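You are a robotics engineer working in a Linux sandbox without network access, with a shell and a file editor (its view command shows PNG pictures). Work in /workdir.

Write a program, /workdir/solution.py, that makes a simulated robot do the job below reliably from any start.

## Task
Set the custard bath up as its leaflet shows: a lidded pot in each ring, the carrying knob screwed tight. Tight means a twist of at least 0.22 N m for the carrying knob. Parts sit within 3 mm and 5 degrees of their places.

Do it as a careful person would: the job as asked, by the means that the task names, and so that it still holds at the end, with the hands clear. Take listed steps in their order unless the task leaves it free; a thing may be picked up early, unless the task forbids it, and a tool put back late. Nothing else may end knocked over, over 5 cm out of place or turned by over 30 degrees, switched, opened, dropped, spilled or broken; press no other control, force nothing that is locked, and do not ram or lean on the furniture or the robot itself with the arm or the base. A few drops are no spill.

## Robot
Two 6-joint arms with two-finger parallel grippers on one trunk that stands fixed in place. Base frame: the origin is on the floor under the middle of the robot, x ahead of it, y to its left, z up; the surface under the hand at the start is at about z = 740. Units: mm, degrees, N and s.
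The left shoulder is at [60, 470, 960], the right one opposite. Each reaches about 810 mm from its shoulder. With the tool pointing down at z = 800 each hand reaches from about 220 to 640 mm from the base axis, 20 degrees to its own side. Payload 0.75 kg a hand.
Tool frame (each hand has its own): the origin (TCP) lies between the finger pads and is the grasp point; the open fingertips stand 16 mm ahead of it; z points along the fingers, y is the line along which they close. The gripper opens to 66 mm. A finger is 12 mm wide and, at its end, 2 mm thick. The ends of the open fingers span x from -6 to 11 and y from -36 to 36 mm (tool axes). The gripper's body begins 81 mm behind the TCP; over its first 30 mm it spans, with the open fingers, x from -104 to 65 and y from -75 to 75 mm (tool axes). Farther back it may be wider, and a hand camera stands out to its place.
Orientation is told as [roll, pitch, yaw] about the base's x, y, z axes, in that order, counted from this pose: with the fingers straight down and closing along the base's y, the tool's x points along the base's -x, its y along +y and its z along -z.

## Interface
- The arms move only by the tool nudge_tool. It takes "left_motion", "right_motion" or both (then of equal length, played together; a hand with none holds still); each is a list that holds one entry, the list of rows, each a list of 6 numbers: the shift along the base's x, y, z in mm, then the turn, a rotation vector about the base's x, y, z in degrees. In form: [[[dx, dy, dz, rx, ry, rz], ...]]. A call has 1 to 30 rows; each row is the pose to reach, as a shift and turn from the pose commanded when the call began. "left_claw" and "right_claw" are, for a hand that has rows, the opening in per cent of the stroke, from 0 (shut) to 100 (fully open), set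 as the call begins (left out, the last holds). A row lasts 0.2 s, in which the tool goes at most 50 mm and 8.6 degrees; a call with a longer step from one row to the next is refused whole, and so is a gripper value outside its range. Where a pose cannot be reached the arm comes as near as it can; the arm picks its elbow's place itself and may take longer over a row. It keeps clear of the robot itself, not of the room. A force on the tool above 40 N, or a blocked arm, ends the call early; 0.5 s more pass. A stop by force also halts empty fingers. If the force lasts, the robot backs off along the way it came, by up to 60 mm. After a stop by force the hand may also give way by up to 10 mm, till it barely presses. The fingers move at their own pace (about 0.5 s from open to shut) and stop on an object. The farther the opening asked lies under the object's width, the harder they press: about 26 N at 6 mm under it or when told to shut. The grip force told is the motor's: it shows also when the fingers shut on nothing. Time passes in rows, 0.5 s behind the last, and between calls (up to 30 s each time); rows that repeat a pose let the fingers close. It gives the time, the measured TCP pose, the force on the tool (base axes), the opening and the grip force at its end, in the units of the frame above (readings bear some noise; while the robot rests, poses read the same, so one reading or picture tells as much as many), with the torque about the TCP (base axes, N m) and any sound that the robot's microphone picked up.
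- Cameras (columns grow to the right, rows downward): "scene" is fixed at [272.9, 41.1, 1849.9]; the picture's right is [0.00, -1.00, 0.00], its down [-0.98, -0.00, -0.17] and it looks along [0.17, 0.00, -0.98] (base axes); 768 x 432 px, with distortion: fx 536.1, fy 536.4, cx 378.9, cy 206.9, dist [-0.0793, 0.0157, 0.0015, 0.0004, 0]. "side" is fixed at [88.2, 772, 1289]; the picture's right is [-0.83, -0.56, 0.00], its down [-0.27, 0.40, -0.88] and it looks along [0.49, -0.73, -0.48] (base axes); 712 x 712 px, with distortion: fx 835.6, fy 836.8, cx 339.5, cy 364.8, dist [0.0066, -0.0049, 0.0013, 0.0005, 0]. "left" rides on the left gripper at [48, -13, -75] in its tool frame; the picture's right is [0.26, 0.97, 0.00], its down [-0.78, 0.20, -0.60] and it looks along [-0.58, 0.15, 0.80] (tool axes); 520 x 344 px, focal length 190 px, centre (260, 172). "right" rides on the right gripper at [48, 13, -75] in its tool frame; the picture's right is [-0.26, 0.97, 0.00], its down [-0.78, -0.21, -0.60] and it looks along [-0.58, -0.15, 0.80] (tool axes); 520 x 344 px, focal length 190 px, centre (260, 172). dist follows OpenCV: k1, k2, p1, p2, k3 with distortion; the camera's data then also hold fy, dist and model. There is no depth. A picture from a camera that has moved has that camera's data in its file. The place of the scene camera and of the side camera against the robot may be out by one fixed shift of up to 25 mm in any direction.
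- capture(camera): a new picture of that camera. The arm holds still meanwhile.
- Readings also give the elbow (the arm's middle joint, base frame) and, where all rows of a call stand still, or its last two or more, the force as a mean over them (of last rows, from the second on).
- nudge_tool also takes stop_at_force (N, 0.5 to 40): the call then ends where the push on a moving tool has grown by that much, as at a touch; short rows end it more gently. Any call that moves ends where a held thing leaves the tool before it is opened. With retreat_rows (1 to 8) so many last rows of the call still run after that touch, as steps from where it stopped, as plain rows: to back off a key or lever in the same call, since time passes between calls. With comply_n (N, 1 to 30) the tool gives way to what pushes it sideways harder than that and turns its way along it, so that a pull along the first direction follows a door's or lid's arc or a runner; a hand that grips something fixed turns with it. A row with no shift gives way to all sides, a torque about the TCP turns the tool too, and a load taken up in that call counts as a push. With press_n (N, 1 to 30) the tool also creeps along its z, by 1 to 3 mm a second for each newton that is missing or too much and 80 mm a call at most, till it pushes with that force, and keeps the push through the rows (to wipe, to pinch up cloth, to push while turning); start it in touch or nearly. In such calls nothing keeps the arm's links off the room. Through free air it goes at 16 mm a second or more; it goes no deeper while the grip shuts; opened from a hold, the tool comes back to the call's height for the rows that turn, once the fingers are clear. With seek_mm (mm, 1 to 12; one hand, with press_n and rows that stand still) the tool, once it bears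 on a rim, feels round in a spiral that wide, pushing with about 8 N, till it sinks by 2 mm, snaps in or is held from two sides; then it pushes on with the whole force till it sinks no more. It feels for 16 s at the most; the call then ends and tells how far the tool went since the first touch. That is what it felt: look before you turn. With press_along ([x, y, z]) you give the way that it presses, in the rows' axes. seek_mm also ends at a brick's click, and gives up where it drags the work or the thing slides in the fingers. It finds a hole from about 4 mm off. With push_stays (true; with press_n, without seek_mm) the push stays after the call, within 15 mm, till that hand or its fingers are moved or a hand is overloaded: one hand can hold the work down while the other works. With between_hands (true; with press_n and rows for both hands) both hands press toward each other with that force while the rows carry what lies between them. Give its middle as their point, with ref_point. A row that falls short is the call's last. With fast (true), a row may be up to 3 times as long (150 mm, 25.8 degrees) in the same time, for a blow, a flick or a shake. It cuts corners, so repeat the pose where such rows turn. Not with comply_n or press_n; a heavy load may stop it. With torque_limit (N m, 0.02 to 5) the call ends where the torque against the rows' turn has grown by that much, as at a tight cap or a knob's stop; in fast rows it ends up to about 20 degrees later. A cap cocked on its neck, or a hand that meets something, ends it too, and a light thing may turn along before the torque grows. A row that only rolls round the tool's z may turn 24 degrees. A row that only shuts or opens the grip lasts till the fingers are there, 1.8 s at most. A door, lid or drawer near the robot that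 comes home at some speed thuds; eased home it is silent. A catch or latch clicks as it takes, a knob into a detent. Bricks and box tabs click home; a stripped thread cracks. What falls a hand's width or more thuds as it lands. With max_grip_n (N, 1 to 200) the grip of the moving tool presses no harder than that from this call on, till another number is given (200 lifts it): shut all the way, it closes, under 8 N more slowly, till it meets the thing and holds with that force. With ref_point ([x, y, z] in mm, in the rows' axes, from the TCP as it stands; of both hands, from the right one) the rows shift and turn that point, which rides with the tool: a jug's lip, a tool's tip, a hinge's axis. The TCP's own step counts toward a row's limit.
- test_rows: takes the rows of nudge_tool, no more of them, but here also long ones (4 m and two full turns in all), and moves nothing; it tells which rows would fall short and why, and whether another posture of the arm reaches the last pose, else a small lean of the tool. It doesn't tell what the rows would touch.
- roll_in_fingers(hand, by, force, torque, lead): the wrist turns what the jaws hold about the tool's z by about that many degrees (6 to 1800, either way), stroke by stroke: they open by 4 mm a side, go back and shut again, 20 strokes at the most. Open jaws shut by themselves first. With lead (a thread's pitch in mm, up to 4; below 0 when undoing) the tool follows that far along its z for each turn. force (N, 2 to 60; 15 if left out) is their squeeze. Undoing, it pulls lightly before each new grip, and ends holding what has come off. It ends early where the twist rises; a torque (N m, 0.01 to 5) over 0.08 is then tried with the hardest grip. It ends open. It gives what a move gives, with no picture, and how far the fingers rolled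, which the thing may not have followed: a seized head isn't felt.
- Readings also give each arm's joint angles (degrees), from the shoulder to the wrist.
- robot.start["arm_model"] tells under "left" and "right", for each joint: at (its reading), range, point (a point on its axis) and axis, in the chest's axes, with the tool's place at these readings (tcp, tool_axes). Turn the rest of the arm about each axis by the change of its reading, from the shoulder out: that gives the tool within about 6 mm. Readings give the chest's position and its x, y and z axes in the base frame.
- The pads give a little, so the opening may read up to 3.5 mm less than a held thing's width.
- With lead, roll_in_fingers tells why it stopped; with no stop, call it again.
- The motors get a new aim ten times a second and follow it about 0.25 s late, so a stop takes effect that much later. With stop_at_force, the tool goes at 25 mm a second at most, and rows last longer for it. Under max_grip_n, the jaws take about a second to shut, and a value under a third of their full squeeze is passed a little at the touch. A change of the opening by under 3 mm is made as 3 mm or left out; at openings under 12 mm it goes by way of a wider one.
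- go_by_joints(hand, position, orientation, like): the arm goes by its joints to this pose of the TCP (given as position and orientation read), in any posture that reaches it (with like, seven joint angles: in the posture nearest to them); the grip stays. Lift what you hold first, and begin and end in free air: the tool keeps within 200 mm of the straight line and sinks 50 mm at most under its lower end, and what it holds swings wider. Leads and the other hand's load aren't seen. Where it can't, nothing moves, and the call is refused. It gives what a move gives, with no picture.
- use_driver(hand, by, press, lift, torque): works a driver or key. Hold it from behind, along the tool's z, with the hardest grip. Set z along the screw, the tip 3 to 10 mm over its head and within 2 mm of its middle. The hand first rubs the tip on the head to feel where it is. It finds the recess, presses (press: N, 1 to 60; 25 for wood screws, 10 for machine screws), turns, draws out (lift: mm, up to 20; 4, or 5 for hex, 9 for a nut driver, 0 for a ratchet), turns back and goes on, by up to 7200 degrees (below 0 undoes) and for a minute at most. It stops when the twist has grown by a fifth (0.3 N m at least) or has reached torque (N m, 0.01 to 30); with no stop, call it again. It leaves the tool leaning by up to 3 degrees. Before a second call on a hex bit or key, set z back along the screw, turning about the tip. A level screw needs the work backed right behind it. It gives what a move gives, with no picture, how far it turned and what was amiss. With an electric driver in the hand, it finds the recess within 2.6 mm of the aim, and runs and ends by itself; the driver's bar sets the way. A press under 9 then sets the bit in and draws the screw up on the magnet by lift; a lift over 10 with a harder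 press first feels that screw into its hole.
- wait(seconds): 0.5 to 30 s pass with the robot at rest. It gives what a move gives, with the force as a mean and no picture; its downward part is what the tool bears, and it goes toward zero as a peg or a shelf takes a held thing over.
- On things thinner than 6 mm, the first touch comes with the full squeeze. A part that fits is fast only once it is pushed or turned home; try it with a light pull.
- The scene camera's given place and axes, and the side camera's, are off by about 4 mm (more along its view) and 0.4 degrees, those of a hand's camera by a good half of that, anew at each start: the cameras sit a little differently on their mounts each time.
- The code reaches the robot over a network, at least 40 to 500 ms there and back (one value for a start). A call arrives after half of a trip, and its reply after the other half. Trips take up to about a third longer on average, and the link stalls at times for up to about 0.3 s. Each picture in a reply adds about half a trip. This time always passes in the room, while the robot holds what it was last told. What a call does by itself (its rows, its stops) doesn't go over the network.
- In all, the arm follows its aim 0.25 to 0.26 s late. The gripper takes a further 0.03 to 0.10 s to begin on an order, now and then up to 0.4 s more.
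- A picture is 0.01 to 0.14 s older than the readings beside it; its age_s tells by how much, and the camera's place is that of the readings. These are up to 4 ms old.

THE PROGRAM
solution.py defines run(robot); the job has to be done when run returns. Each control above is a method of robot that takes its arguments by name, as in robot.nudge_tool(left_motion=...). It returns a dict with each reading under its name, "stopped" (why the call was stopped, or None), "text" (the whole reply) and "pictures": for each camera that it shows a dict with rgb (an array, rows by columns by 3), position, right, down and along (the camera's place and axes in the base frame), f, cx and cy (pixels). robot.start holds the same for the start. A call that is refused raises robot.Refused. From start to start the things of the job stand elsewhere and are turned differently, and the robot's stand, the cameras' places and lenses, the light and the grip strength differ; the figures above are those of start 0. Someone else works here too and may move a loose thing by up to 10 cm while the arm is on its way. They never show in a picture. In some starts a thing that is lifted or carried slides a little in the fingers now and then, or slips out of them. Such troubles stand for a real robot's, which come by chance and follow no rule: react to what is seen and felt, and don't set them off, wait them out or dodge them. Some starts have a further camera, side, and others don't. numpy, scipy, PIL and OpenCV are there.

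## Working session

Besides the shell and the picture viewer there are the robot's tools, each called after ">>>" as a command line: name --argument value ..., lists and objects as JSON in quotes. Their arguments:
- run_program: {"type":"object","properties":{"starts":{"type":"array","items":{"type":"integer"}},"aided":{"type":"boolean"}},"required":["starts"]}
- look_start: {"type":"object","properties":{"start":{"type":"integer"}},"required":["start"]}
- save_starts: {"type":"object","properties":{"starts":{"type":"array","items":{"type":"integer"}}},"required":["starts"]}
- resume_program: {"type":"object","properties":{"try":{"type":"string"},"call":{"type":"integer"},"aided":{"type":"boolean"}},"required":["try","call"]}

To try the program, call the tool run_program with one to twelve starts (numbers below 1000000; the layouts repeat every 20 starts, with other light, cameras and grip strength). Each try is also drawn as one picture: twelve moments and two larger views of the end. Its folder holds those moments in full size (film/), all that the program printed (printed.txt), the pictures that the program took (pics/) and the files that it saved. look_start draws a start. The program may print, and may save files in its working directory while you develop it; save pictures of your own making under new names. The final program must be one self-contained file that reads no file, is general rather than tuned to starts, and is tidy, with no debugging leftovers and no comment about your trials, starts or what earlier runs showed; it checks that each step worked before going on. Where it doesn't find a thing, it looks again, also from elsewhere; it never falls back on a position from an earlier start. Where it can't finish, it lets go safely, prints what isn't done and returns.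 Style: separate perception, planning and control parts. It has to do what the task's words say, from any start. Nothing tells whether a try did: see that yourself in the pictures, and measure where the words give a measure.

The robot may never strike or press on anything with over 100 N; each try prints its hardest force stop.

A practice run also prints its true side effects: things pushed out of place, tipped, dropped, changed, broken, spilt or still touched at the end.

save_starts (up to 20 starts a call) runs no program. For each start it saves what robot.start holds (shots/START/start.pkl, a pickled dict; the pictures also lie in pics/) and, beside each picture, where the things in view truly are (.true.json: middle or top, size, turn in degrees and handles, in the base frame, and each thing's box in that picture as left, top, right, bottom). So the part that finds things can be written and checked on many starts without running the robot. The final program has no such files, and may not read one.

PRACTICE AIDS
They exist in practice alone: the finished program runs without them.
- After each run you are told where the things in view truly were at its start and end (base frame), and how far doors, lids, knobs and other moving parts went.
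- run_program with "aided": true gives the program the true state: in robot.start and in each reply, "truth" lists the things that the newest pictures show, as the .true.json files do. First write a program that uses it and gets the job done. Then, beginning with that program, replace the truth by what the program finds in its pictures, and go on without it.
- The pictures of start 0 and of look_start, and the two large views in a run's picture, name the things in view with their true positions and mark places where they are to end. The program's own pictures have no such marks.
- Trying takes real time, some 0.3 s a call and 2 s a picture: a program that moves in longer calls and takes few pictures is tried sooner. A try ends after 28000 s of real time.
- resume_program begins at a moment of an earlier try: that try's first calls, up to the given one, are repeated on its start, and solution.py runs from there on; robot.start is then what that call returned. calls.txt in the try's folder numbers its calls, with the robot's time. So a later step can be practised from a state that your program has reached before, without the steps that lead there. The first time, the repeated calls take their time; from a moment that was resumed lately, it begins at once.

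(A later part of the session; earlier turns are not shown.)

```bash
cd /workdir && ls -la . src dev runs && cat dev/harness.py dev/build.py
```

```text
.:
total 100
drwxr-xr-x  8 agent agent  4096 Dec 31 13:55 .
drwxr-xr-x 22 root  root   4096 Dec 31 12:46 ..
drwxr-xr-x  2 agent agent  4096 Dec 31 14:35 dev
drwxr-xr-x  2 agent agent  4096 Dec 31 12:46 pics
drwxr-xr-x 15 agent agent  4096 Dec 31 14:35 runs
drwxr-xr-x 22 agent agent  4096 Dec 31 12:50 shots
-rw-r--r--  1 agent agent 65403 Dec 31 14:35 solution.py
drwxr-xr-x  2 agent agent  4096 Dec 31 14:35 src
drwxr-xr-x  3 agent agent  4096 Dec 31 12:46 start0

dev:
total 15128
drwxr-xr-x 2 agent agent    4096 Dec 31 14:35 .
drwxr-xr-x 8 agent agent    4096 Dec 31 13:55 ..
-rw-r--r-- 1 agent agent 1887833 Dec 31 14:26 a.png
-rw-r--r-- 1 agent agent 1724770 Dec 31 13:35 b.png
-rw-r--r-- 1 agent agent    3324 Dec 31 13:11 base.py
-rw-r--r-- 1 agent agent     373 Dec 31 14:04 build.py
-rw-r--r-- 1 agent agent 1285756 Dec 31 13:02 c.png
-rw-r--r-- 1 agent agent    4914 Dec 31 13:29 cams.pkl
-rw-r--r-- 1 agent agent    1654 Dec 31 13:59 col.py
-rw-r--r-- 1 agent agent     234 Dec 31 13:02 crop.py
-rw-r--r-- 1 agent agent     482 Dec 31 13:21 crops.py
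-rw-r--r-- 1 agent agent    1127 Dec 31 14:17 ctl.py
-rw-r--r-- 1 agent agent    3780 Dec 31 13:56 dims.py
-rw-r--r-- 1 agent agent    2217 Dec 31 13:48 fing.pkl
-rw-r--r-- 1 agent agent    1362 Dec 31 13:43 fing0.py
-rw-r--r-- 1 agent agent    1335 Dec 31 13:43 fing1.py
-rw-r--r-- 1 agent agent    2882 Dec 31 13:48 fing2.py
-rw-r--r-- 1 agent agent     691 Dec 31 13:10 fitkin.py
-rw-r--r-- 1 agent agent    7264 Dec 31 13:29 geo.pkl
-rw-r--r-- 1 agent agent    7426 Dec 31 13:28 geo.py
-rw-r--r-- 1 agent agent    1476 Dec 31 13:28 geo2.py
-rw-r--r-- 1 agent agent    1133 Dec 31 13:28 geo3.py
-rw-r--r-- 1 agent agent    1803 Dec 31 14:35 harness.py
-rw-r--r-- 1 agent agent     481 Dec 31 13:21 jit.py
-rw-r--r-- 1 agent agent    1901 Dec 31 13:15 kin.py
-rw-r--r-- 1 agent agent    1934 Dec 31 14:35 lib.py
-rw-r--r-- 1 agent agent     590 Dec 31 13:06 mont.py
-rw-r--r-- 1 agent agent     633 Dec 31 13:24 mount.py
-rw-r--r-- 1 agent agent     854 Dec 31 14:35 ov.py
-rw-r--r-- 1 agent agent 3249538 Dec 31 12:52 ov0.png
-rw-r--r-- 1 agent agent 3328576 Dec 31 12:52 ov1.png
-rw-r--r-- 1 agent agent     877 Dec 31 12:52 overview.py
-rw-r--r-- 1 agent agent 3857304 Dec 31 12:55 ovs.png
-rw-r--r-- 1 agent agent     340 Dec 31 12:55 ovside.py
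-rw-r--r-- 1 agent agent    1199 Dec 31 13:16 stair.py
-rw-r--r-- 1 agent agent     243 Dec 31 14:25 t.py
-rw-r--r-- 1 agent agent    1876 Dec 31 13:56 t1.py
-rw-r--r-- 1 agent agent     939 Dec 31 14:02 t2.py
-rw-r--r-- 1 agent agent    1111 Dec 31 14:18 x_ctl.py

runs:
total 60
drwxr-xr-x 15 agent agent 4096 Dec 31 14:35 .
drwxr-xr-x  8 agent agent 4096 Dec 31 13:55 ..
drwxr-xr-x  3 agent agent 4096 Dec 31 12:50 002_start1
drwxr-xr-x  4 agent agent 4096 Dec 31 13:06 003_start0
drwxr-xr-x  4 agent agent 4096 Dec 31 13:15 004_start0
drwxr-xr-x  4 agent agent 4096 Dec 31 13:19 005_start0
drwxr-xr-x  4 agent agent 4096 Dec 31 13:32 006_start0
drwxr-xr-x  4 agent agent 4096 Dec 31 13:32 006_start16
drwxr-xr-x  4 agent agent 4096 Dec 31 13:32 006_start5
drwxr-xr-x  4 agent agent 4096 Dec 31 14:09 007_start1
drwxr-xr-x  4 agent agent 4096 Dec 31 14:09 007_start12
drwxr-xr-x  4 agent agent 4096 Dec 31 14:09 007_start14
drwxr-xr-x  4 agent agent 4096 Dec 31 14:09 007_start8
drwxr-xr-x  4 agent agent 4096 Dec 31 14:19 008_start2
drwxr-xr-x  4 agent agent 4096 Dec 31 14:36 009_start0

src:
total 96
drwxr-xr-x 2 agent agent  4096 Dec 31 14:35 .
drwxr-xr-x 8 agent agent  4096 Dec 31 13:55 ..
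-rw-r--r-- 1 agent agent   426 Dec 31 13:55 00_head.py
-rw-r--r-- 1 agent agent  9423 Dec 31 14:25 10_geometry.py
-rw-r--r-- 1 agent agent  3360 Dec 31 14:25 15_parts.py
-rw-r--r-- 1 agent agent 13000 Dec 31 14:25 20_picture.py
-rw-r--r-- 1 agent agent  4431 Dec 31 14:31 25_search.py
-rw-r--r-- 1 agent agent  8373 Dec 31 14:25 30_estimate.py
-rw-r--r-- 1 agent agent  9478 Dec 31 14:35 40_planning.py
-rw-r--r-- 1 agent agent  6487 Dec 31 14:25 50_control.py
-rw-r--r-- 1 agent agent  8604 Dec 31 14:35 60_job.py
import pickle as _pickle, traceback as _tb
_LOG=[]; _print=print
np.set_printoptions(precision=1,suppress=True,linewidth=200)
def print(*a): _print(len(_LOG),*a)
class _Rec:
    def __init__(s,r): s._r=r; s.start=r.start; s.Refused=r.Refused
    def __getattr__(s,name):
        def f(**k):
            r=getattr(s._r,name)(**k)
            _LOG.append(dict(name=name,args=k,reply=r))
            x=[l for l in r['text'].split('\n') if l and not l.startswith(('left_','right_','chest','clock','taken','stops so')) and 'joints allow' not in l]
            if x or r['stopped']: print('   !',len(_LOG),r['stopped'],str(x)[:300])
            return r
        return f
_follow=Arm.follow
def _f(self,path,**k):
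    q0=self.joints; n=len(_LOG); r=_follow(self,path,**k)
    if len(_LOG)>n: _LOG[-1]['move']=dict(hand=self.hand,start=q0,path=np.array(path),end=self.joints,aim=joints_for(self.hand,self.aim),sense=self.sense.copy(),held=[p.kind.name for p in self.estimate.parts if p.hand==self.hand])
    return r
Arm.follow=_f
def _dump(E): return dict(mean=E.mean.copy(),cov=E.covariance.copy(),joints=dict(E.joints),openings=dict(E.openings),mounts={h:(m.p,m.R) for h,m in E.mounts.items()},parts=[(p.kind.name,p.slots,p.anchor.p,p.anchor.R,p.hand,p.fitted) for p in E.parts])
_observe=Estimate.observe
def _o(self,hand,pic,*a,**k):
    b=_dump(self); f=_observe(self,hand,pic,*a,**k)
    _LOG[-1].setdefault('obs',[]).append(dict(before=b,after=self.mean.copy(),found={self.parts.index(p):bool(v) for p,v in f.items()})); return f
Estimate.observe=_o
_run=run
def run(robot):
    try: _run(_Rec(robot))
    except Exception: print(_tb.format_exc())
    finally:
        print('calls',len(_LOG),'pics',sum(e['name']=='capture' for e in _LOG))
        _pickle.dump((robot.start,_LOG),open('log.pkl','wb'))
"""build.py final | dev [extra.py ...]"""
import sys,glob
src='\n\n\n'.join(open(f).read().strip('\n') for f in sorted(glob.glob('/workdir/src/*.py')))+'\n'
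if sys.argv[1]!='final':
    src+=''.join('\n\n'+open(f).read() for f in sys.argv[2:]+['/workdir/dev/harness.py'])
compile(src,'s','exec'); open('/workdir/solution.py','w').write(src); print(src.count('\n'),'lines')
```

```bash
cd /workdir && cat src/00_head.py src/10_geometry.py src/15_parts.py
```

```text
"""Sets the custard bath up: trivet, sleeve, ring holder and knob on the pan's post, then four lidded pots.

The parts of this file are geometry, perception, planning, control and the job's steps.
Lengths are in mm and angles in radians, in the robot's base frame unless another frame is named.
"""
import itertools
from dataclasses import dataclass

import cv2
import numpy as np
from scipy.spatial.transform import Rotation
# ======================================================================================================
# Geometry: poses, the arms and the shapes of the parts
# ======================================================================================================

DEG = np.pi / 180
UP = np.array([0., 0., 1.])
HANDS = ('left', 'right')
SIDE = {'left': 1, 'right': -1}
SHOULDER = {hand: np.array([60., 470. * SIDE[hand], 960.]) for hand in HANDS}
UPPER_ARM, ELBOW_CRANK = np.hypot(300, 59.55), np.arctan2(59.55, 300)
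FOREARM, HAND_LENGTH = 300., 199.74
JOINT_LOW = np.array([-175, -104, 2, -175, -105, -175]) * DEG
JOINT_HIGH = np.array([175, 70, 178, 175, 126, 175]) * DEG
JOINT_LEVERS = np.array([550, 450, 400, 250, 250, 250])
FINGERS_DOWN = np.diag([-1., 1., -1.])
FULL_OPENING = 66.
TABLE_Z, BOARD_Z = 740., 750.


def norm(v):
    return np.linalg.norm(v, axis=-1)


def unit(v):
    return v / (norm(v)[..., None] + 1e-12)


def wrap(angle, period=2 * np.pi):
    return (angle + period / 2) % period - period / 2


def bearing(v):
    return np.arctan2(v[1], v[0])


def heading(angle):
    return np.array([np.cos(angle), np.sin(angle), 0.])


def skew(v):
    return np.array([[0, -v[2], v[1]], [v[2], 0, -v[0]], [-v[1], v[0], 0]])


def turn(vector):
    """The rotation matrix of a rotation vector."""
    angle, k = np.linalg.norm(vector) + 1e-12, skew(vector)
    return np.eye(3) + np.sin(angle) / angle * k + (1 - np.cos(angle)) / angle ** 2 * k @ k


def turn_of(matrix):
    return Rotation.from_matrix(matrix).as_rotvec()


def turn_y(angle):
    c, s = np.cos(angle), np.sin(angle)
    return np.array([[c, 0, s], [0, 1, 0], [-s, 0, c]])


def turn_z(angle):
    c, s = np.cos(angle), np.sin(angle)
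    return np.array([[c, -s, 0], [s, c, 0], [0, 0, 1]])


class Pose:
    """A position p and axes R. `a @ b` chains two poses, `a(points)` takes points out of a's frame."""

    def __init__(self, p=(0, 0, 0), R=np.eye(3)):
        self.p, self.R = np.array(p, float), R

    def __matmul__(self, other):
        return Pose(self.p + self.R @ other.p, self.R @ other.R)

    def __call__(self, points):
        return np.asarray(points) @ self.R.T + self.p

    @property
    def inverse(self):
        return Pose(-self.R.T @ self.p, self.R.T)

    @property
    def yaw(self):
        return np.arctan2(self.R[1, 0] - self.R[0, 1], self.R[0, 0] + self.R[1, 1])

    @property
    def tilt(self):
        return np.arccos(np.clip(self.R[2, 2], -1, 1))

    def shifted(self, shift):
        return Pose(self.p + shift, self.R)

    def at_height(self, z):
        return Pose((self.p[0], self.p[1], z), self.R)

    def upright(self):
        return Pose(self.p, turn_z(self.yaw))

    def moved(self, step):
        """This pose after a step: a shift and a turn about its own origin, both in the outer axes."""
        return Pose(self.p + step[:3], turn(step[3:]) @ self.R)

    def step_to(self, other):
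        return np.r_[other.p - self.p, turn_of(other.R @ self.R.T)]


def poses_between(start, end, length, angle):
    step = start.step_to(end)
    count = int(max(norm(step[:3]) / length, norm(step[3:]) / angle)) + 1
    return [start.moved(step * (i + 1) / count) for i in range(count)]


def eased(count):
    """Shares from 0 (left out) to 1 that begin and end gently."""
    return (1 - np.cos(np.arange(1, count + 1) / count * np.pi)) / 2


def carry_step(axes, lever):
    """Maps a step given in `axes` to the step, in outer axes, of a point that rides along at `lever`."""
    return np.block([[axes, -skew(lever) @ axes], [np.zeros((3, 3)), axes]])


def arm_chain(hand, q):
    """The tool's pose at joint angles q, with a point on each joint's axis and that axis."""
    waist = turn_z(q[0])
    elbow = SHOULDER[hand] + waist @ turn_y(q[1] + ELBOW_CRANK)[:, 2] * UPPER_ARM
    forearm = waist @ turn_y(q[1] + q[2]) @ turn_z(q[3])
    wrist = elbow + forearm[:, 2] * FOREARM
    axes = forearm @ turn_y(q[4]) @ turn_z(q[5])
    return (Pose(wrist + axes[:, 2] * HAND_LENGTH, axes),
            np.array([SHOULDER[hand], SHOULDER[hand], elbow, wrist, wrist, wrist]),
            np.array([UP, waist[:, 1], waist[:, 1], forearm[:, 2], forearm[:, 1], axes[:, 2]]))


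def tool_at(hand, q):
    return arm_chain(hand, q)[0]


def arm_jacobian(hand, q):
    tool, points, axes = arm_chain(hand, q)
    return np.c_[np.cross(axes, tool.p - points), axes].T


def wrist_vector(hand, tool):
    return tool.p - tool.R[:, 2] * HAND_LENGTH - SHOULDER[hand]


def joints_for(hand, tool):
    """Joint angles for a tool pose, elbow up; the arm is simply stretched if the pose is too far away."""
    wrist = wrist_vector(hand, tool)
    span = min(norm(wrist), UPPER_ARM + FOREARM - 1e-3)
    lift = np.arccos((UPPER_ARM ** 2 + span ** 2 - FOREARM ** 2) / (2 * UPPER_ARM * span))
    inner = np.arccos((UPPER_ARM ** 2 + FOREARM ** 2 - span ** 2) / (2 * UPPER_ARM * FOREARM))
    shoulder = np.arctan2(norm(wrist[:2]), wrist[2]) - lift - ELBOW_CRANK
    elbow = np.pi - inner + ELBOW_CRANK
    rest = (turn_z(bearing(wrist)) @ turn_y(shoulder + elbow)).T @ tool.R
    return np.array([bearing(wrist), shoulder, elbow, bearing(rest[:, 2]),
                     np.arccos(np.clip(rest[2, 2], -1, 1)), np.arctan2(rest[2, 1], -rest[2, 0])])


def weight_torques(hand, q):
    """How hard the arm's own weight pulls on each joint, in rough units of about one."""
    tool, points, axes = arm_chain(hand, q)
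    pull = np.cross(tool.R[:, 2], -UP)
    elbow = np.sin(q[1] + q[2]) + .3 * pull @ axes[1]
    return np.array([0, 1.4 * np.sin(q[1] + ELBOW_CRANK) + elbow, elbow, pull @ axes[3], pull @ axes[4], 0])


def tool_axes(azimuth, lean, camera_ahead=False):
    """Fingers pointing down and leaning towards `azimuth`, closing across that direction."""
    return turn_z(azimuth) @ turn_y(-lean) @ FINGERS_DOWN @ turn_z(np.pi * camera_ahead)


def section(corners, lobes=0, depth=0.):
    """A cross-section of radius one, round or with lobes."""
    a = np.arange(corners) * 2 * np.pi / corners
    return np.c_[np.cos(a), np.sin(a)] * (1 - depth * np.sin(lobes * a / 2) ** 2)[:, None]


SQUARE = np.array([[1., 1.], [-1., 1.], [-1., -1.], [1., -1.]])


def sweep(cross_section, profile, place=Pose()):
    """A surface through scaled cross-sections.

    The profile runs from the foot outward, up and inward. Each of its points is (radius, z) and may add
    the material from there on; such a point is also a line that shows where it is no outline.
    """
    grid = place([np.c_[cross_section * point[0], np.full(len(cross_section), point[1])] for point in profile])
    materials = list(itertools.accumulate((point[2:] for point in profile), lambda old, new: new or old))
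    return grid, [m[0] for m in materials[:-1]], [len(point) > 2 for point in profile]


def rod(start, end, radius, material):
    along = np.subtract(end, start)
    z = unit(along)
    x = unit(np.cross(UP, z))
    return sweep(section(16), [(radius, 0, material), (radius, norm(along))], Pose(start, np.c_[x, np.cross(z, x), z]))


class Mesh:
    """Flat four-cornered faces, and the edges between them."""

    def __init__(self, *sweeps):
        faces, materials, edges, neighbours, marked = [], [], [], [], []
        for grid, row_materials, row_marks in sweeps:
            first, count = len(faces), grid.shape[1]
            for i, j in itertools.product(range(len(grid) - 1), range(count)):
                k, face = (j + 1) % count, first + i * count + j
                faces.append([grid[i, j], grid[i, k], grid[i + 1, k], grid[i + 1, j]])
                materials.append(row_materials[i])
                edges.append([grid[i, k], grid[i + 1, k]])
                neighbours.append([face, first + i * count + k])
                marked.append(False)
                if i:
                    edges.append([grid[i, j], grid[i, k]])
                    neighbours.append([face, face - count])
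                    marked.append(row_marks[i])
        self.faces, self.materials = np.array(faces), np.array(materials)
        self.edges, self.neighbours, self.marked = np.array(edges), np.array(neighbours), np.array(marked)
        self.centres = self.faces.mean(1)
        self.areas = np.cross(self.faces[:, 2] - self.faces[:, 0], self.faces[:, 3] - self.faces[:, 1]) / 2
        self.middle = (self.faces.min((0, 1)) + self.faces.max((0, 1))) / 2
        self.extent = norm(self.faces - self.middle).max()

    def facing(self, eye):
        return ((eye - self.centres) * self.areas).sum(1) > 0

    def outline(self, eye):
        """Numbers of the edges that show as lines from `eye`, unless something lies before them."""
        first, second = self.facing(eye)[self.neighbours].T
        return np.flatnonzero((first != second) | (self.marked & first))

    def hides(self, eye, points):
        """Which of the points lie behind this mesh as seen from `eye`."""
        rays = points - eye
        hidden = norm(np.cross(unit(rays), self.middle - eye)) < self.extent
        if hidden.any():
            front = self.facing(eye)
            corners = self.faces[front] - eye
            walls = np.cross(corners, np.roll(corners, -1, axis=1))
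            normals = unit(self.areas[front])
            behind = (normals @ rays[hidden].T) < (normals * corners[:, 0]).sum(1)[:, None] - .2
            hidden[hidden] = (behind & (walls @ rays[hidden].T <= 0).all(1)).any(0)
        return hidden
POST_TOP = 123.5
RING_CENTRES = [np.array([41. * x, 41. * y, 0.]) for x in (1, -1) for y in (1, -1)]


def pan_mesh():
    bowl = sweep(section(96), [(99, 0, 'blue'), (105.7, 39.8, 'black'), (104.4, 42), (102.5, 39.8, 'cream'),
                               (96, 8), (90, 4), (7, 4)])
    post = sweep(SQUARE, [(6, 4, 'steel'), (6, 107.9, 'steel'), (4.2, 112.3), (0, 112.3)])
    stud = sweep(section(16), [(3.9, 112.3, 'steel'), (3.9, 121.7), (3, POST_TOP, 'steel'), (0, POST_TOP)])
    bends = np.array([(103, -28.3, 33.1), (127.7, -21.1, 36), (127.7, 21.1, 36), (103, 28.3, 33.1)])
    handles = [rod(a * (s, s, 1), b * (s, s, 1), 4.2, 'blue') for s in (1, -1) for a, b in zip(bends, bends[1:])]
    return Mesh(bowl, post, stud, *handles)


def trivet_mesh():
    plate = sweep(section(96), [(13.5, 9, 'steel'), (91, 9), (91, 9.7), (13.5, 9.7)])
    hub = sweep(section(32), [(13.5, 9.7, 'steel'), (13.5, 27, 'steel'), (8.87, 27, 'black'), (8.87, 2.7), (14, 0)])
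    return Mesh(plate, hub)


def sleeve_mesh():
    return Mesh(sweep(section(32), [(11, 0, 'red'), (14.4, 0), (14.4, 14), (13.8, 15), (9.96, 15, 'red'),
                                    (8.9, 1.8), (11, 0)]))


def holder_mesh():
    ring = [(28.5, 2.5, 'steel'), (33.7, 2.5), (33.7, 3), (28.5, 3), (28.5, 2.5), (33.7, 2.5)]
    tube = sweep(SQUARE, [(10.5, 3, 'steel'), (10.5, 66, 'steel'), (6.2, 66, 'black'), (6.2, 0)])
    return Mesh(tube, *(sweep(section(40), ring, Pose(centre)) for centre in RING_CENTRES))


def knob_mesh():
    boss = sweep(section(24), [(0, 0, 'black'), (9.8, 0), (11, 15)])
    head = sweep(section(48, 8, .095), [(0, 15, 'black'), (18.75, 15), (18.75, 26.3), (10, 26.3)])
    top = sweep(section(32), [(17, 26.3, 'black'), (16.25, 29), (0, 29)])
    return Mesh(boss, head, top)


def pot_mesh():
    return Mesh(sweep(section(48), [(0, 0, 'clay'), (21, 0), (25.35, 8), (26, 18), (25.25, 58, 'white'),
                                    (23.15, 58, 'white'), (23.15, 46, 'custard'), (0, 46)]))


def lid_mesh():
    return Mesh(sweep(section(48), [(0, 0, 'white'), (21, 0), (22, 7.3), (26.6, 7.3), (26.6, 8.6),
                                    (6.7, 16.7, 'clay'), (8.3, 28), (6.7, 30), (0, 30)]))


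@dataclass(frozen=True, eq=False)
class Kind:
    """What is known of a sort of part. Its frame stands in the middle of its foot, z up."""
    name: str
    mesh: Mesh
    radius: float
    grip_height: float
    grip_width: float
    columns: tuple          # the room it takes, as upright tubes: (x, y, inner radius, outer radius, top)
    period: float = 0.      # the turn after which it looks the same again; 0 if it is round


PAN = Kind('pan', pan_mesh(), 106, 92, 12,
           ((0, 0, 98, 106, 42), (0, 0, 0, 8, POST_TOP), (108, 0, 0, 33, 41), (-108, 0, 0, 33, 41)), np.pi)
TRIVET = Kind('trivet', trivet_mesh(), 91, 21, 27, ((0, 0, 0, 91, 10), (0, 0, 0, 14, 27)))
SLEEVE = Kind('sleeve', sleeve_mesh(), 14.5, 11, 29, ((0, 0, 0, 14.5, 15),))
HOLDER = Kind('holder', holder_mesh(), 92, 52, 21, ((0, 0, 0, 88, 3), (0, 0, 0, 15, 66)), np.pi / 2)
KNOB = Kind('knob', knob_mesh(), 19, 20, 36, ((0, 0, 0, 19, 29),), np.pi / 4)
POT = Kind('pot', pot_mesh(), 26, 47, 51, ((0, 0, 0, 26, 58),))
LID = Kind('lid', lid_mesh(), 27, 25, 16.5, ((0, 0, 0, 27, 12), (0, 0, 0, 9, 30)))
STOCK = {PAN: 1, TRIVET: 1, LID: 4, SLEEVE: 1, POT: 4, KNOB: 1, HOLDER: 1}
```

```bash
cd /workdir && cat src/20_picture.py src/25_search.py
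```

```text
# ======================================================================================================
# Perception: pictures, fitting shapes to them, and the estimate of where everything is
# ======================================================================================================

DIRECTIONS = 8

# One finger in the tool frame, y counted outward from half the opening: its straight edges and its convex pieces.
FINGER_EDGES = np.array([[(8.34, .3, 15.77), (16.87, 17.18, -25)], [(8.34, .17, 15.77), (-1.69, -.04, 15.29)],
                         [(-1.69, -.04, 15.29), (-22.39, 5.45, -45)]])
FINGER_PIECES = [np.array(piece, float) for piece in (
    [(8.4, 0, 16), (-1.7, 0, 16), (20, 4.5, -39), (20, 23, -39), (-27, 6.6, -58), (-27, 24, -58)],
    [(x, y, z) for x, z in ((20, -39), (24.5, -46), (26, -51), (24.5, -56), (-27, -58)) for y in (5.5, 24.5)],
    [(x, y, z) for x in (-27, 21) for y in (7, 24.5) for z in (-58, -78)])]


def finger_points(points, side, opening):
    return points * (1, side, 1) + (0, side * opening / 2, 0)


class Picture:
    """One camera picture with its lens."""

    def __init__(self, shot):
        self.rgb = np.asarray(shot['rgb'], np.float32)
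        self.given_pose = Pose(shot['position'], turn(turn_of(np.c_[shot['right'], shot['down'], shot['along']])))
        self.focal = np.array([shot['f'], shot.get('fy', shot['f'])])
        self.centre = np.array([shot['cx'], shot['cy']]) - .5
        self.distortion = shot.get('dist')
        self.clear = np.zeros(self.rgb.shape[:2], np.uint8)
        self.clear[3:-3, 3:-3] = 1
        self._lines = {}

    def project(self, points):
        """Pixels of points given in the camera's frame."""
        flat = points[..., :2] / np.maximum(points[..., 2:], 2.)
        if self.distortion is not None:
            k1, k2, p1, p2, k3 = self.distortion
            x, y = flat[..., 0], flat[..., 1]
            r2 = np.minimum(x * x + y * y, 2.)
            flat = flat * (1 + r2 * (k1 + r2 * (k2 + r2 * k3)))[..., None] + np.stack(
                [2 * p1 * x * y + p2 * (r2 + 2 * x * x), p1 * (r2 + 2 * y * y) + 2 * p2 * x * y], -1)
        return flat * self.focal + self.centre

    def project_edges(self, pose, points, tangents):
        """Pixels and normals of a body's edge points, and how the pixels follow a step of its pose."""
        places = pose(points)
        pixels = self.project(places)
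        by_shift = np.stack([self.project(places + .01 * axis) - pixels for axis in np.eye(3)], -1) / .01
        along = unit(np.einsum('nij,nj->ni', by_shift, tangents @ pose.R.T))
        by_turn = np.cross((places - pose.p)[:, None], by_shift)
        return pixels, along[:, ::-1] * (1, -1), np.concatenate([by_shift, by_turn], -1)

    def cover(self, points, margin=3):
        """Leaves out what lies behind a convex body, given by points in the camera's frame."""
        hull = cv2.convexHull(np.clip(self.project(points), -5000, 5000).round().astype(np.int32))
        cv2.fillConvexPoly(self.clear, hull, 0)
        cv2.polylines(self.clear, [hull], True, 0, 2 * margin)

    def cells(self, pixels):
        """Rows and columns of pixels; those outside the picture land on its border, which is never clear."""
        rows, columns = self.clear.shape
        return (np.clip(pixels[..., 1] + .5, 0, rows - 1).astype(np.intp),
                np.clip(pixels[..., 0] + .5, 0, columns - 1).astype(np.intp))

    def shows(self, points):
        return self.clear[self.cells(self.project(points))] > 0

    def line_strength(self, pixels, normals, slack):
        """From 0 to 1: how clearly a line with that normal passes within `slack` pixels of each pixel."""
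        if not self._lines:
            smooth = cv2.GaussianBlur(self.rgb, (0, 0), .6)
            gx, gy = (cv2.Scharr(smooth, cv2.CV_32F, *order) / 32 for order in ((1, 0), (0, 1)))
            xx, xy, yy = (gx * gx).sum(2), (gx * gy).sum(2), (gy * gy).sum(2)
            slopes = np.float32([np.sqrt(np.maximum(c * c * xx + 2 * c * s * xy + s * s * yy, 0))
                                 for c, s, _ in map(heading, np.arange(DIRECTIONS) * np.pi / DIRECTIONS)])
            excess = np.maximum(slopes - 1.5 * np.roll(slopes, DIRECTIONS // 2, 0), 0)
            self._lines[0] = excess ** 2 / (excess ** 2 + 8 ** 2)
        if slack not in self._lines:
            disc = cv2.getStructuringElement(cv2.MORPH_ELLIPSE, (2 * slack + 1,) * 2)
            self._lines[slack] = np.array([cv2.GaussianBlur(cv2.dilate(layer, disc), (0, 0), .5 * slack)
                                           for layer in self._lines[0]])
        direction = np.round(np.arctan2(normals[..., 1], normals[..., 0]) / np.pi * DIRECTIONS).astype(int)
        rows, columns = self.cells(pixels)
        return np.where(self.clear[rows, columns], self._lines[slack][direction % DIRECTIONS, rows, columns], .25)

    def nearest_lines(self, pixels, normals, reach):
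        """How far along each normal the best line within `reach` lies, and from 0 to 1 how clear it is."""
        steps = np.arange(-reach - 1, reach + 1.01, .25)
        across = pixels[:, None] + normals[:, None] * steps[:, None]
        along = (normals[:, ::-1] * (1, -1))[:, None]
        colours = sum(cv2.remap(self.rgb, np.float32(across + k * along), None, cv2.INTER_CUBIC,
                                borderMode=cv2.BORDER_REPLICATE) for k in (-1, 0, 1)) / 3
        slope = norm(colours[:, 6:] - colours[:, :-6])
        before, middle, after, steps = slope[:, :-2], slope[:, 1:-1], slope[:, 2:], steps[4:-4]
        peaks = middle * ((middle > before) & (middle >= after))
        best = np.arange(len(pixels)), (np.minimum(peaks, 50) * np.exp(-1.4 * (steps / reach) ** 2)).argmax(1)
        bend = np.minimum(before[best] - 2 * middle[best] + after[best], -1e-6)
        offsets = steps[best[1]] + .25 * np.clip(.5 * (before[best] - after[best]) / bend, -1, 1)
        return offsets, np.clip((peaks[best] - 8) / 16, 0, 1) * self.clear[self.cells(pixels)]


def spread_evenly(sizes, count):
    """Picks `count` places along pieces of these sizes: the number of each one's piece and how far along it."""
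    ends = np.cumsum(sizes)
    marks = (np.arange(count) + .5) * np.sum(sizes) / max(count, 1)
    pieces = np.searchsorted(ends, marks)
    return pieces, 1 - (ends[pieces] - marks) / sizes[pieces]


def unhidden(points, bodies):
    """Which points can be seen past the bodies, given as (mesh, pose); all in the camera's frame."""
    seen = np.ones(len(points), bool)
    for mesh, pose in bodies:
        back = pose.inverse
        seen[seen] = ~mesh.hides(back.p, back(points[seen]))
    return seen


def outline_samples(picture, mesh, pose, most):
    """Points and tangents along the lines by which a mesh on its own would show."""
    edges = mesh.edges[mesh.outline(pose.inverse.p)]
    rays = unit(pose(edges))
    lengths = norm(rays[:, 1] - rays[:, 0]) * picture.focal[0]
    pieces, along = spread_evenly(lengths, int(min(lengths.sum() / 2, most)))
    tangents = edges[pieces, 1] - edges[pieces, 0]
    points = edges[pieces, 0] + tangents * along[:, None]
    seen = unhidden(pose(points), [(mesh, pose)])
    return points[seen], unit(tangents[seen])


def edge_samples(picture, mesh, pose, others):
    """Those of the outline's samples that the picture shows past the other bodies, and their share of all."""
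    points, tangents = outline_samples(picture, mesh, pose, 320)
    seen = picture.shows(pose(points))
    seen[seen] = unhidden(pose(points[seen]), others)
    return points[seen], tangents[seen], seen.sum() / max(len(seen), 1)


def face_samples(mesh, pose, count=90):
    """Points on the faces that a mesh turns to the camera, and their materials."""
    rays = pose.inverse.p - mesh.centres
    faces, _ = spread_evenly(np.maximum((unit(rays) * mesh.areas).sum(1), 0) / norm(rays) ** 2, count)
    along = (.15 + .7 * (np.arange(count) * .618 % 1))[:, None]
    points = mesh.faces[faces, :2].mean(1) * (1 - along) + mesh.faces[faces, 2:].mean(1) * along
    seen = unhidden(pose(points), [(mesh, pose)])
    return points[seen], mesh.materials[faces[seen]]


@dataclass
class Fit:
    """A body's pose in a camera's frame. The edges cost (step' weight step) / 2 - pull' step for a step from it."""
    pose: Pose
    weight: np.ndarray
    pull: np.ndarray
    support: float      # the share of the edge points that lie on a line
    surprise: float     # the distance from the expected pose, in standard deviations

    @property
    def merit(self):
        return self.support - .005 * self.surprise ** 2


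def coarse_steps(picture, pose, covariance, points, tangents, count=3):
    """The likeliest steps from an expected pose that bring the edge points near lines, and how near."""
    pixels, normals, motion = picture.project_edges(pose, points, tangents)
    common = motion.mean(0)
    spread = common @ covariance @ common.T + .1 * np.eye(2)
    gain = covariance @ common.T @ np.linalg.inv(spread)
    across = np.einsum('ni,nij->nj', normals, motion)
    left_over = np.einsum('ni,ij,nj->n', across, covariance - gain @ common @ covariance, across)
    slack = int(np.clip(1.5 * np.sqrt(max(left_over.mean(), 0)), 1, 4))
    reach = int(np.clip(3.5 * np.sqrt(spread.diagonal().max()), 2, 70))
    axis = np.arange(-reach, reach + 1, 1 + reach // 30)
    shifts = np.stack(np.meshgrid(axis, axis), -1)
    few = slice(None, None, 1 + len(points) // 120)
    places = pixels[few] + np.einsum('nij,abj->abni', motion[few] @ gain, shifts)
    score = picture.line_strength(places, normals[few], slack).mean(2)
    score = np.float32(score - .004 * np.einsum('abi,ij,abj->ab', shifts, np.linalg.inv(spread), shifts))
    peaks = (score == cv2.dilate(score, np.ones((3, 3)))) & (score > score.max() - .12)
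    return [gain @ shift for shift in shifts[peaks][np.argsort(-score[peaks])[:count]]], slack


def refine(picture, expected, covariance, points, tangents, step, slack):
    """Draws the edge points onto the nearest lines, beginning at `step` from the expected pose."""
    prior = np.linalg.inv(covariance)
    for reach in [slack + 3, slack + 2, slack + 2] + [3] * (slack - 1) + [2, 2]:
        pose = expected.moved(step)
        pixels, normals, motion = picture.project_edges(pose, points, tangents)
        offsets, clearness = picture.nearest_lines(pixels, normals, reach)
        # Light and blur shift or swell all of a body's lines together; three more unknowns stand for that.
        swell = np.tanh(((pixels - pixels.mean(0)) * normals).sum(1) / 3)
        rows = np.c_[np.einsum('ni,nij->nj', normals, motion), normals, swell]
        change = np.zeros(9)
        for _ in range(4):
            trust = clearness / (1 + ((offsets - rows @ change) / (reach / 3)) ** 2) ** 2 / .6 ** 2
            weight = rows.T @ (rows * trust[:, None]) + np.diag([0] * 6 + [1 / .2 ** 2] * 3)
            pull = rows.T @ (trust * offsets)
            change = np.linalg.solve(weight + np.pad(prior, (0, 3)), pull - np.pad(prior @ step, (0, 3)))
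        step = step + change[:6]
    shared = weight[:6, 6:] @ np.linalg.inv(weight[6:, 6:])
    in_sight = max(picture.clear[picture.cells(pixels)].sum(), .6 * len(points))
    support = (np.minimum(2 * clearness, 1) * (abs(offsets - rows @ change) < .8)).sum() / in_sight
    return Fit(pose, weight[:6, :6] - shared @ weight[6:, :6], pull[:6] - shared @ pull[6:], support,
               np.sqrt(step @ prior @ step))


def fit_mesh(picture, mesh, expected, covariance, others):
    """Fits a mesh to the picture near its expected pose. Gives None if too little of it is in sight."""
    points, tangents, share = edge_samples(picture, mesh, expected, others)
    if len(points) < 14 or share < .15:
        return None
    steps, slack = coarse_steps(picture, expected, covariance, points, tangents)
    fits = []
    for step in steps:
        if norm(step[:3]) > 2:
            points, tangents, share = edge_samples(picture, mesh, expected.moved(step), others)
        if len(points) >= 14 and share > (.15 if norm(step[:3]) < 6 else .35):
            fits.append(refine(picture, expected, covariance, points, tangents, step, slack))
    return max(fits, key=lambda fit: fit.merit, default=None)


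def fit_fingers(picture, mount, opening):
    """Fits the fingers' edges; the fit's pose is that of the tool in the frame of its camera."""
    edges = np.concatenate([finger_points(FINGER_EDGES, side, opening) for side in (1, -1)])
    tangents = edges[:, 1] - edges[:, 0]
    pieces, along = spread_evenly(norm(tangents), 120)
    points = edges[pieces, 0] + tangents[pieces] * (.05 + .9 * along[:, None])
    expected = mount.inverse
    root = carry_step(np.eye(3), expected.p) * [1.6, 1.6, 3.2, .15 * DEG, .15 * DEG, .3 * DEG]
    model = (picture, expected, root @ root.T, points, unit(tangents[pieces]))
    steps, slack = coarse_steps(*model)
    return max((refine(*model, step, slack + 3) for step in steps), key=lambda fit: fit.support)
# A colour is told by its brightness against the wood, red over green and green over blue, all as logarithms.
# Each material has a usual colour and a spread about it.
COLOURS = {
    'steel': ((.3, .04, .04), (.45, .08, .11)), 'black': ((-.8, .04, .02), (.3, .12, .15)),
    'white': ((.5, .07, .08), (.3, .08, .11)), 'cream': ((.45, .05, .1), (.25, .07, .09)),
    'clay': ((-.2, .42, .35), (.35, .12, .16)), 'custard': ((.1, .19, .61), (.3, .09, .13)),
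    'red': ((-.25, .88, .2), (.45, .22, .16)), 'blue': ((-.3, -.12, -.2), (.45, .18, .15)),
    'wood': ((0, .23, .31), (.4, .07, .07))}

SPREAD_ON_DISC = np.array([heading(2.4 * i) * np.sqrt(i / 80) for i in range(1, 81)])


def log_colours(rgb):
    logs = np.log(rgb + 6)
    colours = np.stack([logs.mean(2), logs[..., 0] - logs[..., 1], logs[..., 1] - logs[..., 2]], -1)
    wood = (abs(colours[..., 1] - .3) < .17) & (abs(colours[..., 2] - .36) < .16)
    colours[..., 0] -= np.median(colours[..., 0][wood] if wood.mean() > .02 else colours[..., 0])
    return colours


@dataclass
class Sighting:
    pose: Pose
    score: float


class Searcher:
    """Looks through one picture for upright parts, by their lines and colours."""

    def __init__(self, picture, camera):
        self.picture, self.camera = picture, camera
        colours = log_colours(picture.rgb)
        self.likeness = {material: np.where(picture.clear, (1 + norm((colours - usual) / spread) ** 4 / 30) ** -1, .3)
                         for material, (usual, spread) in COLOURS.items()}

    def scores(self, kind, pose, shifts):
        """From 0 to 1: how well the picture shows such a part at the pose, moved by each of the level shifts."""
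        seen = self.camera.inverse @ pose
        moves = shifts @ self.camera.R[:2]
        if seen.p[2] < 25:
            return np.zeros(len(shifts))

        def spots(points, tangents):
            pixels, normals, motion = self.picture.project_edges(seen, points, tangents)
            return pixels + np.einsum('nij,sj->sni', motion[..., :3], moves, optimize=True), normals

        lines = self.picture.line_strength(*spots(*outline_samples(self.picture, kind.mesh, seen, 100)), 1)
        points, materials = face_samples(kind.mesh, seen, 60)
        rows, columns = self.picture.cells(spots(points, points)[0])
        groups = {material: materials == material for material in set(materials)}
        colour = np.average([self.likeness[m][rows[:, g], columns[:, g]].mean(1) for m, g in groups.items()],
                            axis=0, weights=[np.sqrt(g.sum()) for g in groups.values()])
        ground = SPREAD_ON_DISC * (kind.radius + 14)
        ground = ground[unhidden(seen(ground), [(kind.mesh, seen)])]
        bare = self.likeness['wood'][self.picture.cells(spots(ground, ground)[0])].sum(1) / max(len(ground), 1)
        return (lines.sum(1) / max(lines.shape[1], 1)) ** .6 * colour ** .4 * (.3 + .7 * bare) ** (len(ground) / 100)

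    def _best_in_tile(self, kind, middle, size, yaws):
        step = 1.4 * norm(middle - self.camera.p) / self.picture.focal[0]
        axis = np.linspace(-size / 2, size / 2, max(int(size / step) + 1, 5))
        shifts = np.stack(np.meshgrid(axis, axis), -1).reshape(-1, 2)
        scores = np.array([self.scores(kind, Pose(middle, turn_z(yaw)), shifts) for yaw in yaws])
        yaw, shift = np.unravel_index(scores.argmax(), scores.shape)
        return Sighting(Pose(middle + np.r_[shifts[shift], 0], turn_z(yaws[yaw])), scores.max())

    def find(self, kind, middle, half_size):
        """Sightings of a kind of part on a level rectangle, the best first."""
        size = min(.2 * norm(middle - self.camera.p), 2 * kind.radius + 10)
        xs, ys = (size * np.arange(-round(half / size), round(half / size) + 1) for half in half_size)
        yaws = np.arange(0, kind.period, 10 * DEG) if kind is HOLDER else [0.]
        rough = [self._best_in_tile(kind, middle + (x, y, 0), size, yaws) for x in xs for y in ys]
        yaws = np.arange(0, kind.period + 1e-6, 4 * DEG)
        fine = [self._best_in_tile(kind, sighting.pose.p, min(size / 5, 8), yaws)
                for sighting in sorted(rough, key=lambda s: -s.score)[:4 if kind.period else 16]]
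        kept = []
        for sighting in sorted(fine, key=lambda s: -s.score):
            if all(norm(sighting.pose.p - other.pose.p) > 1.5 * kind.radius for other in kept):
                kept.append(sighting)
        return kept
```

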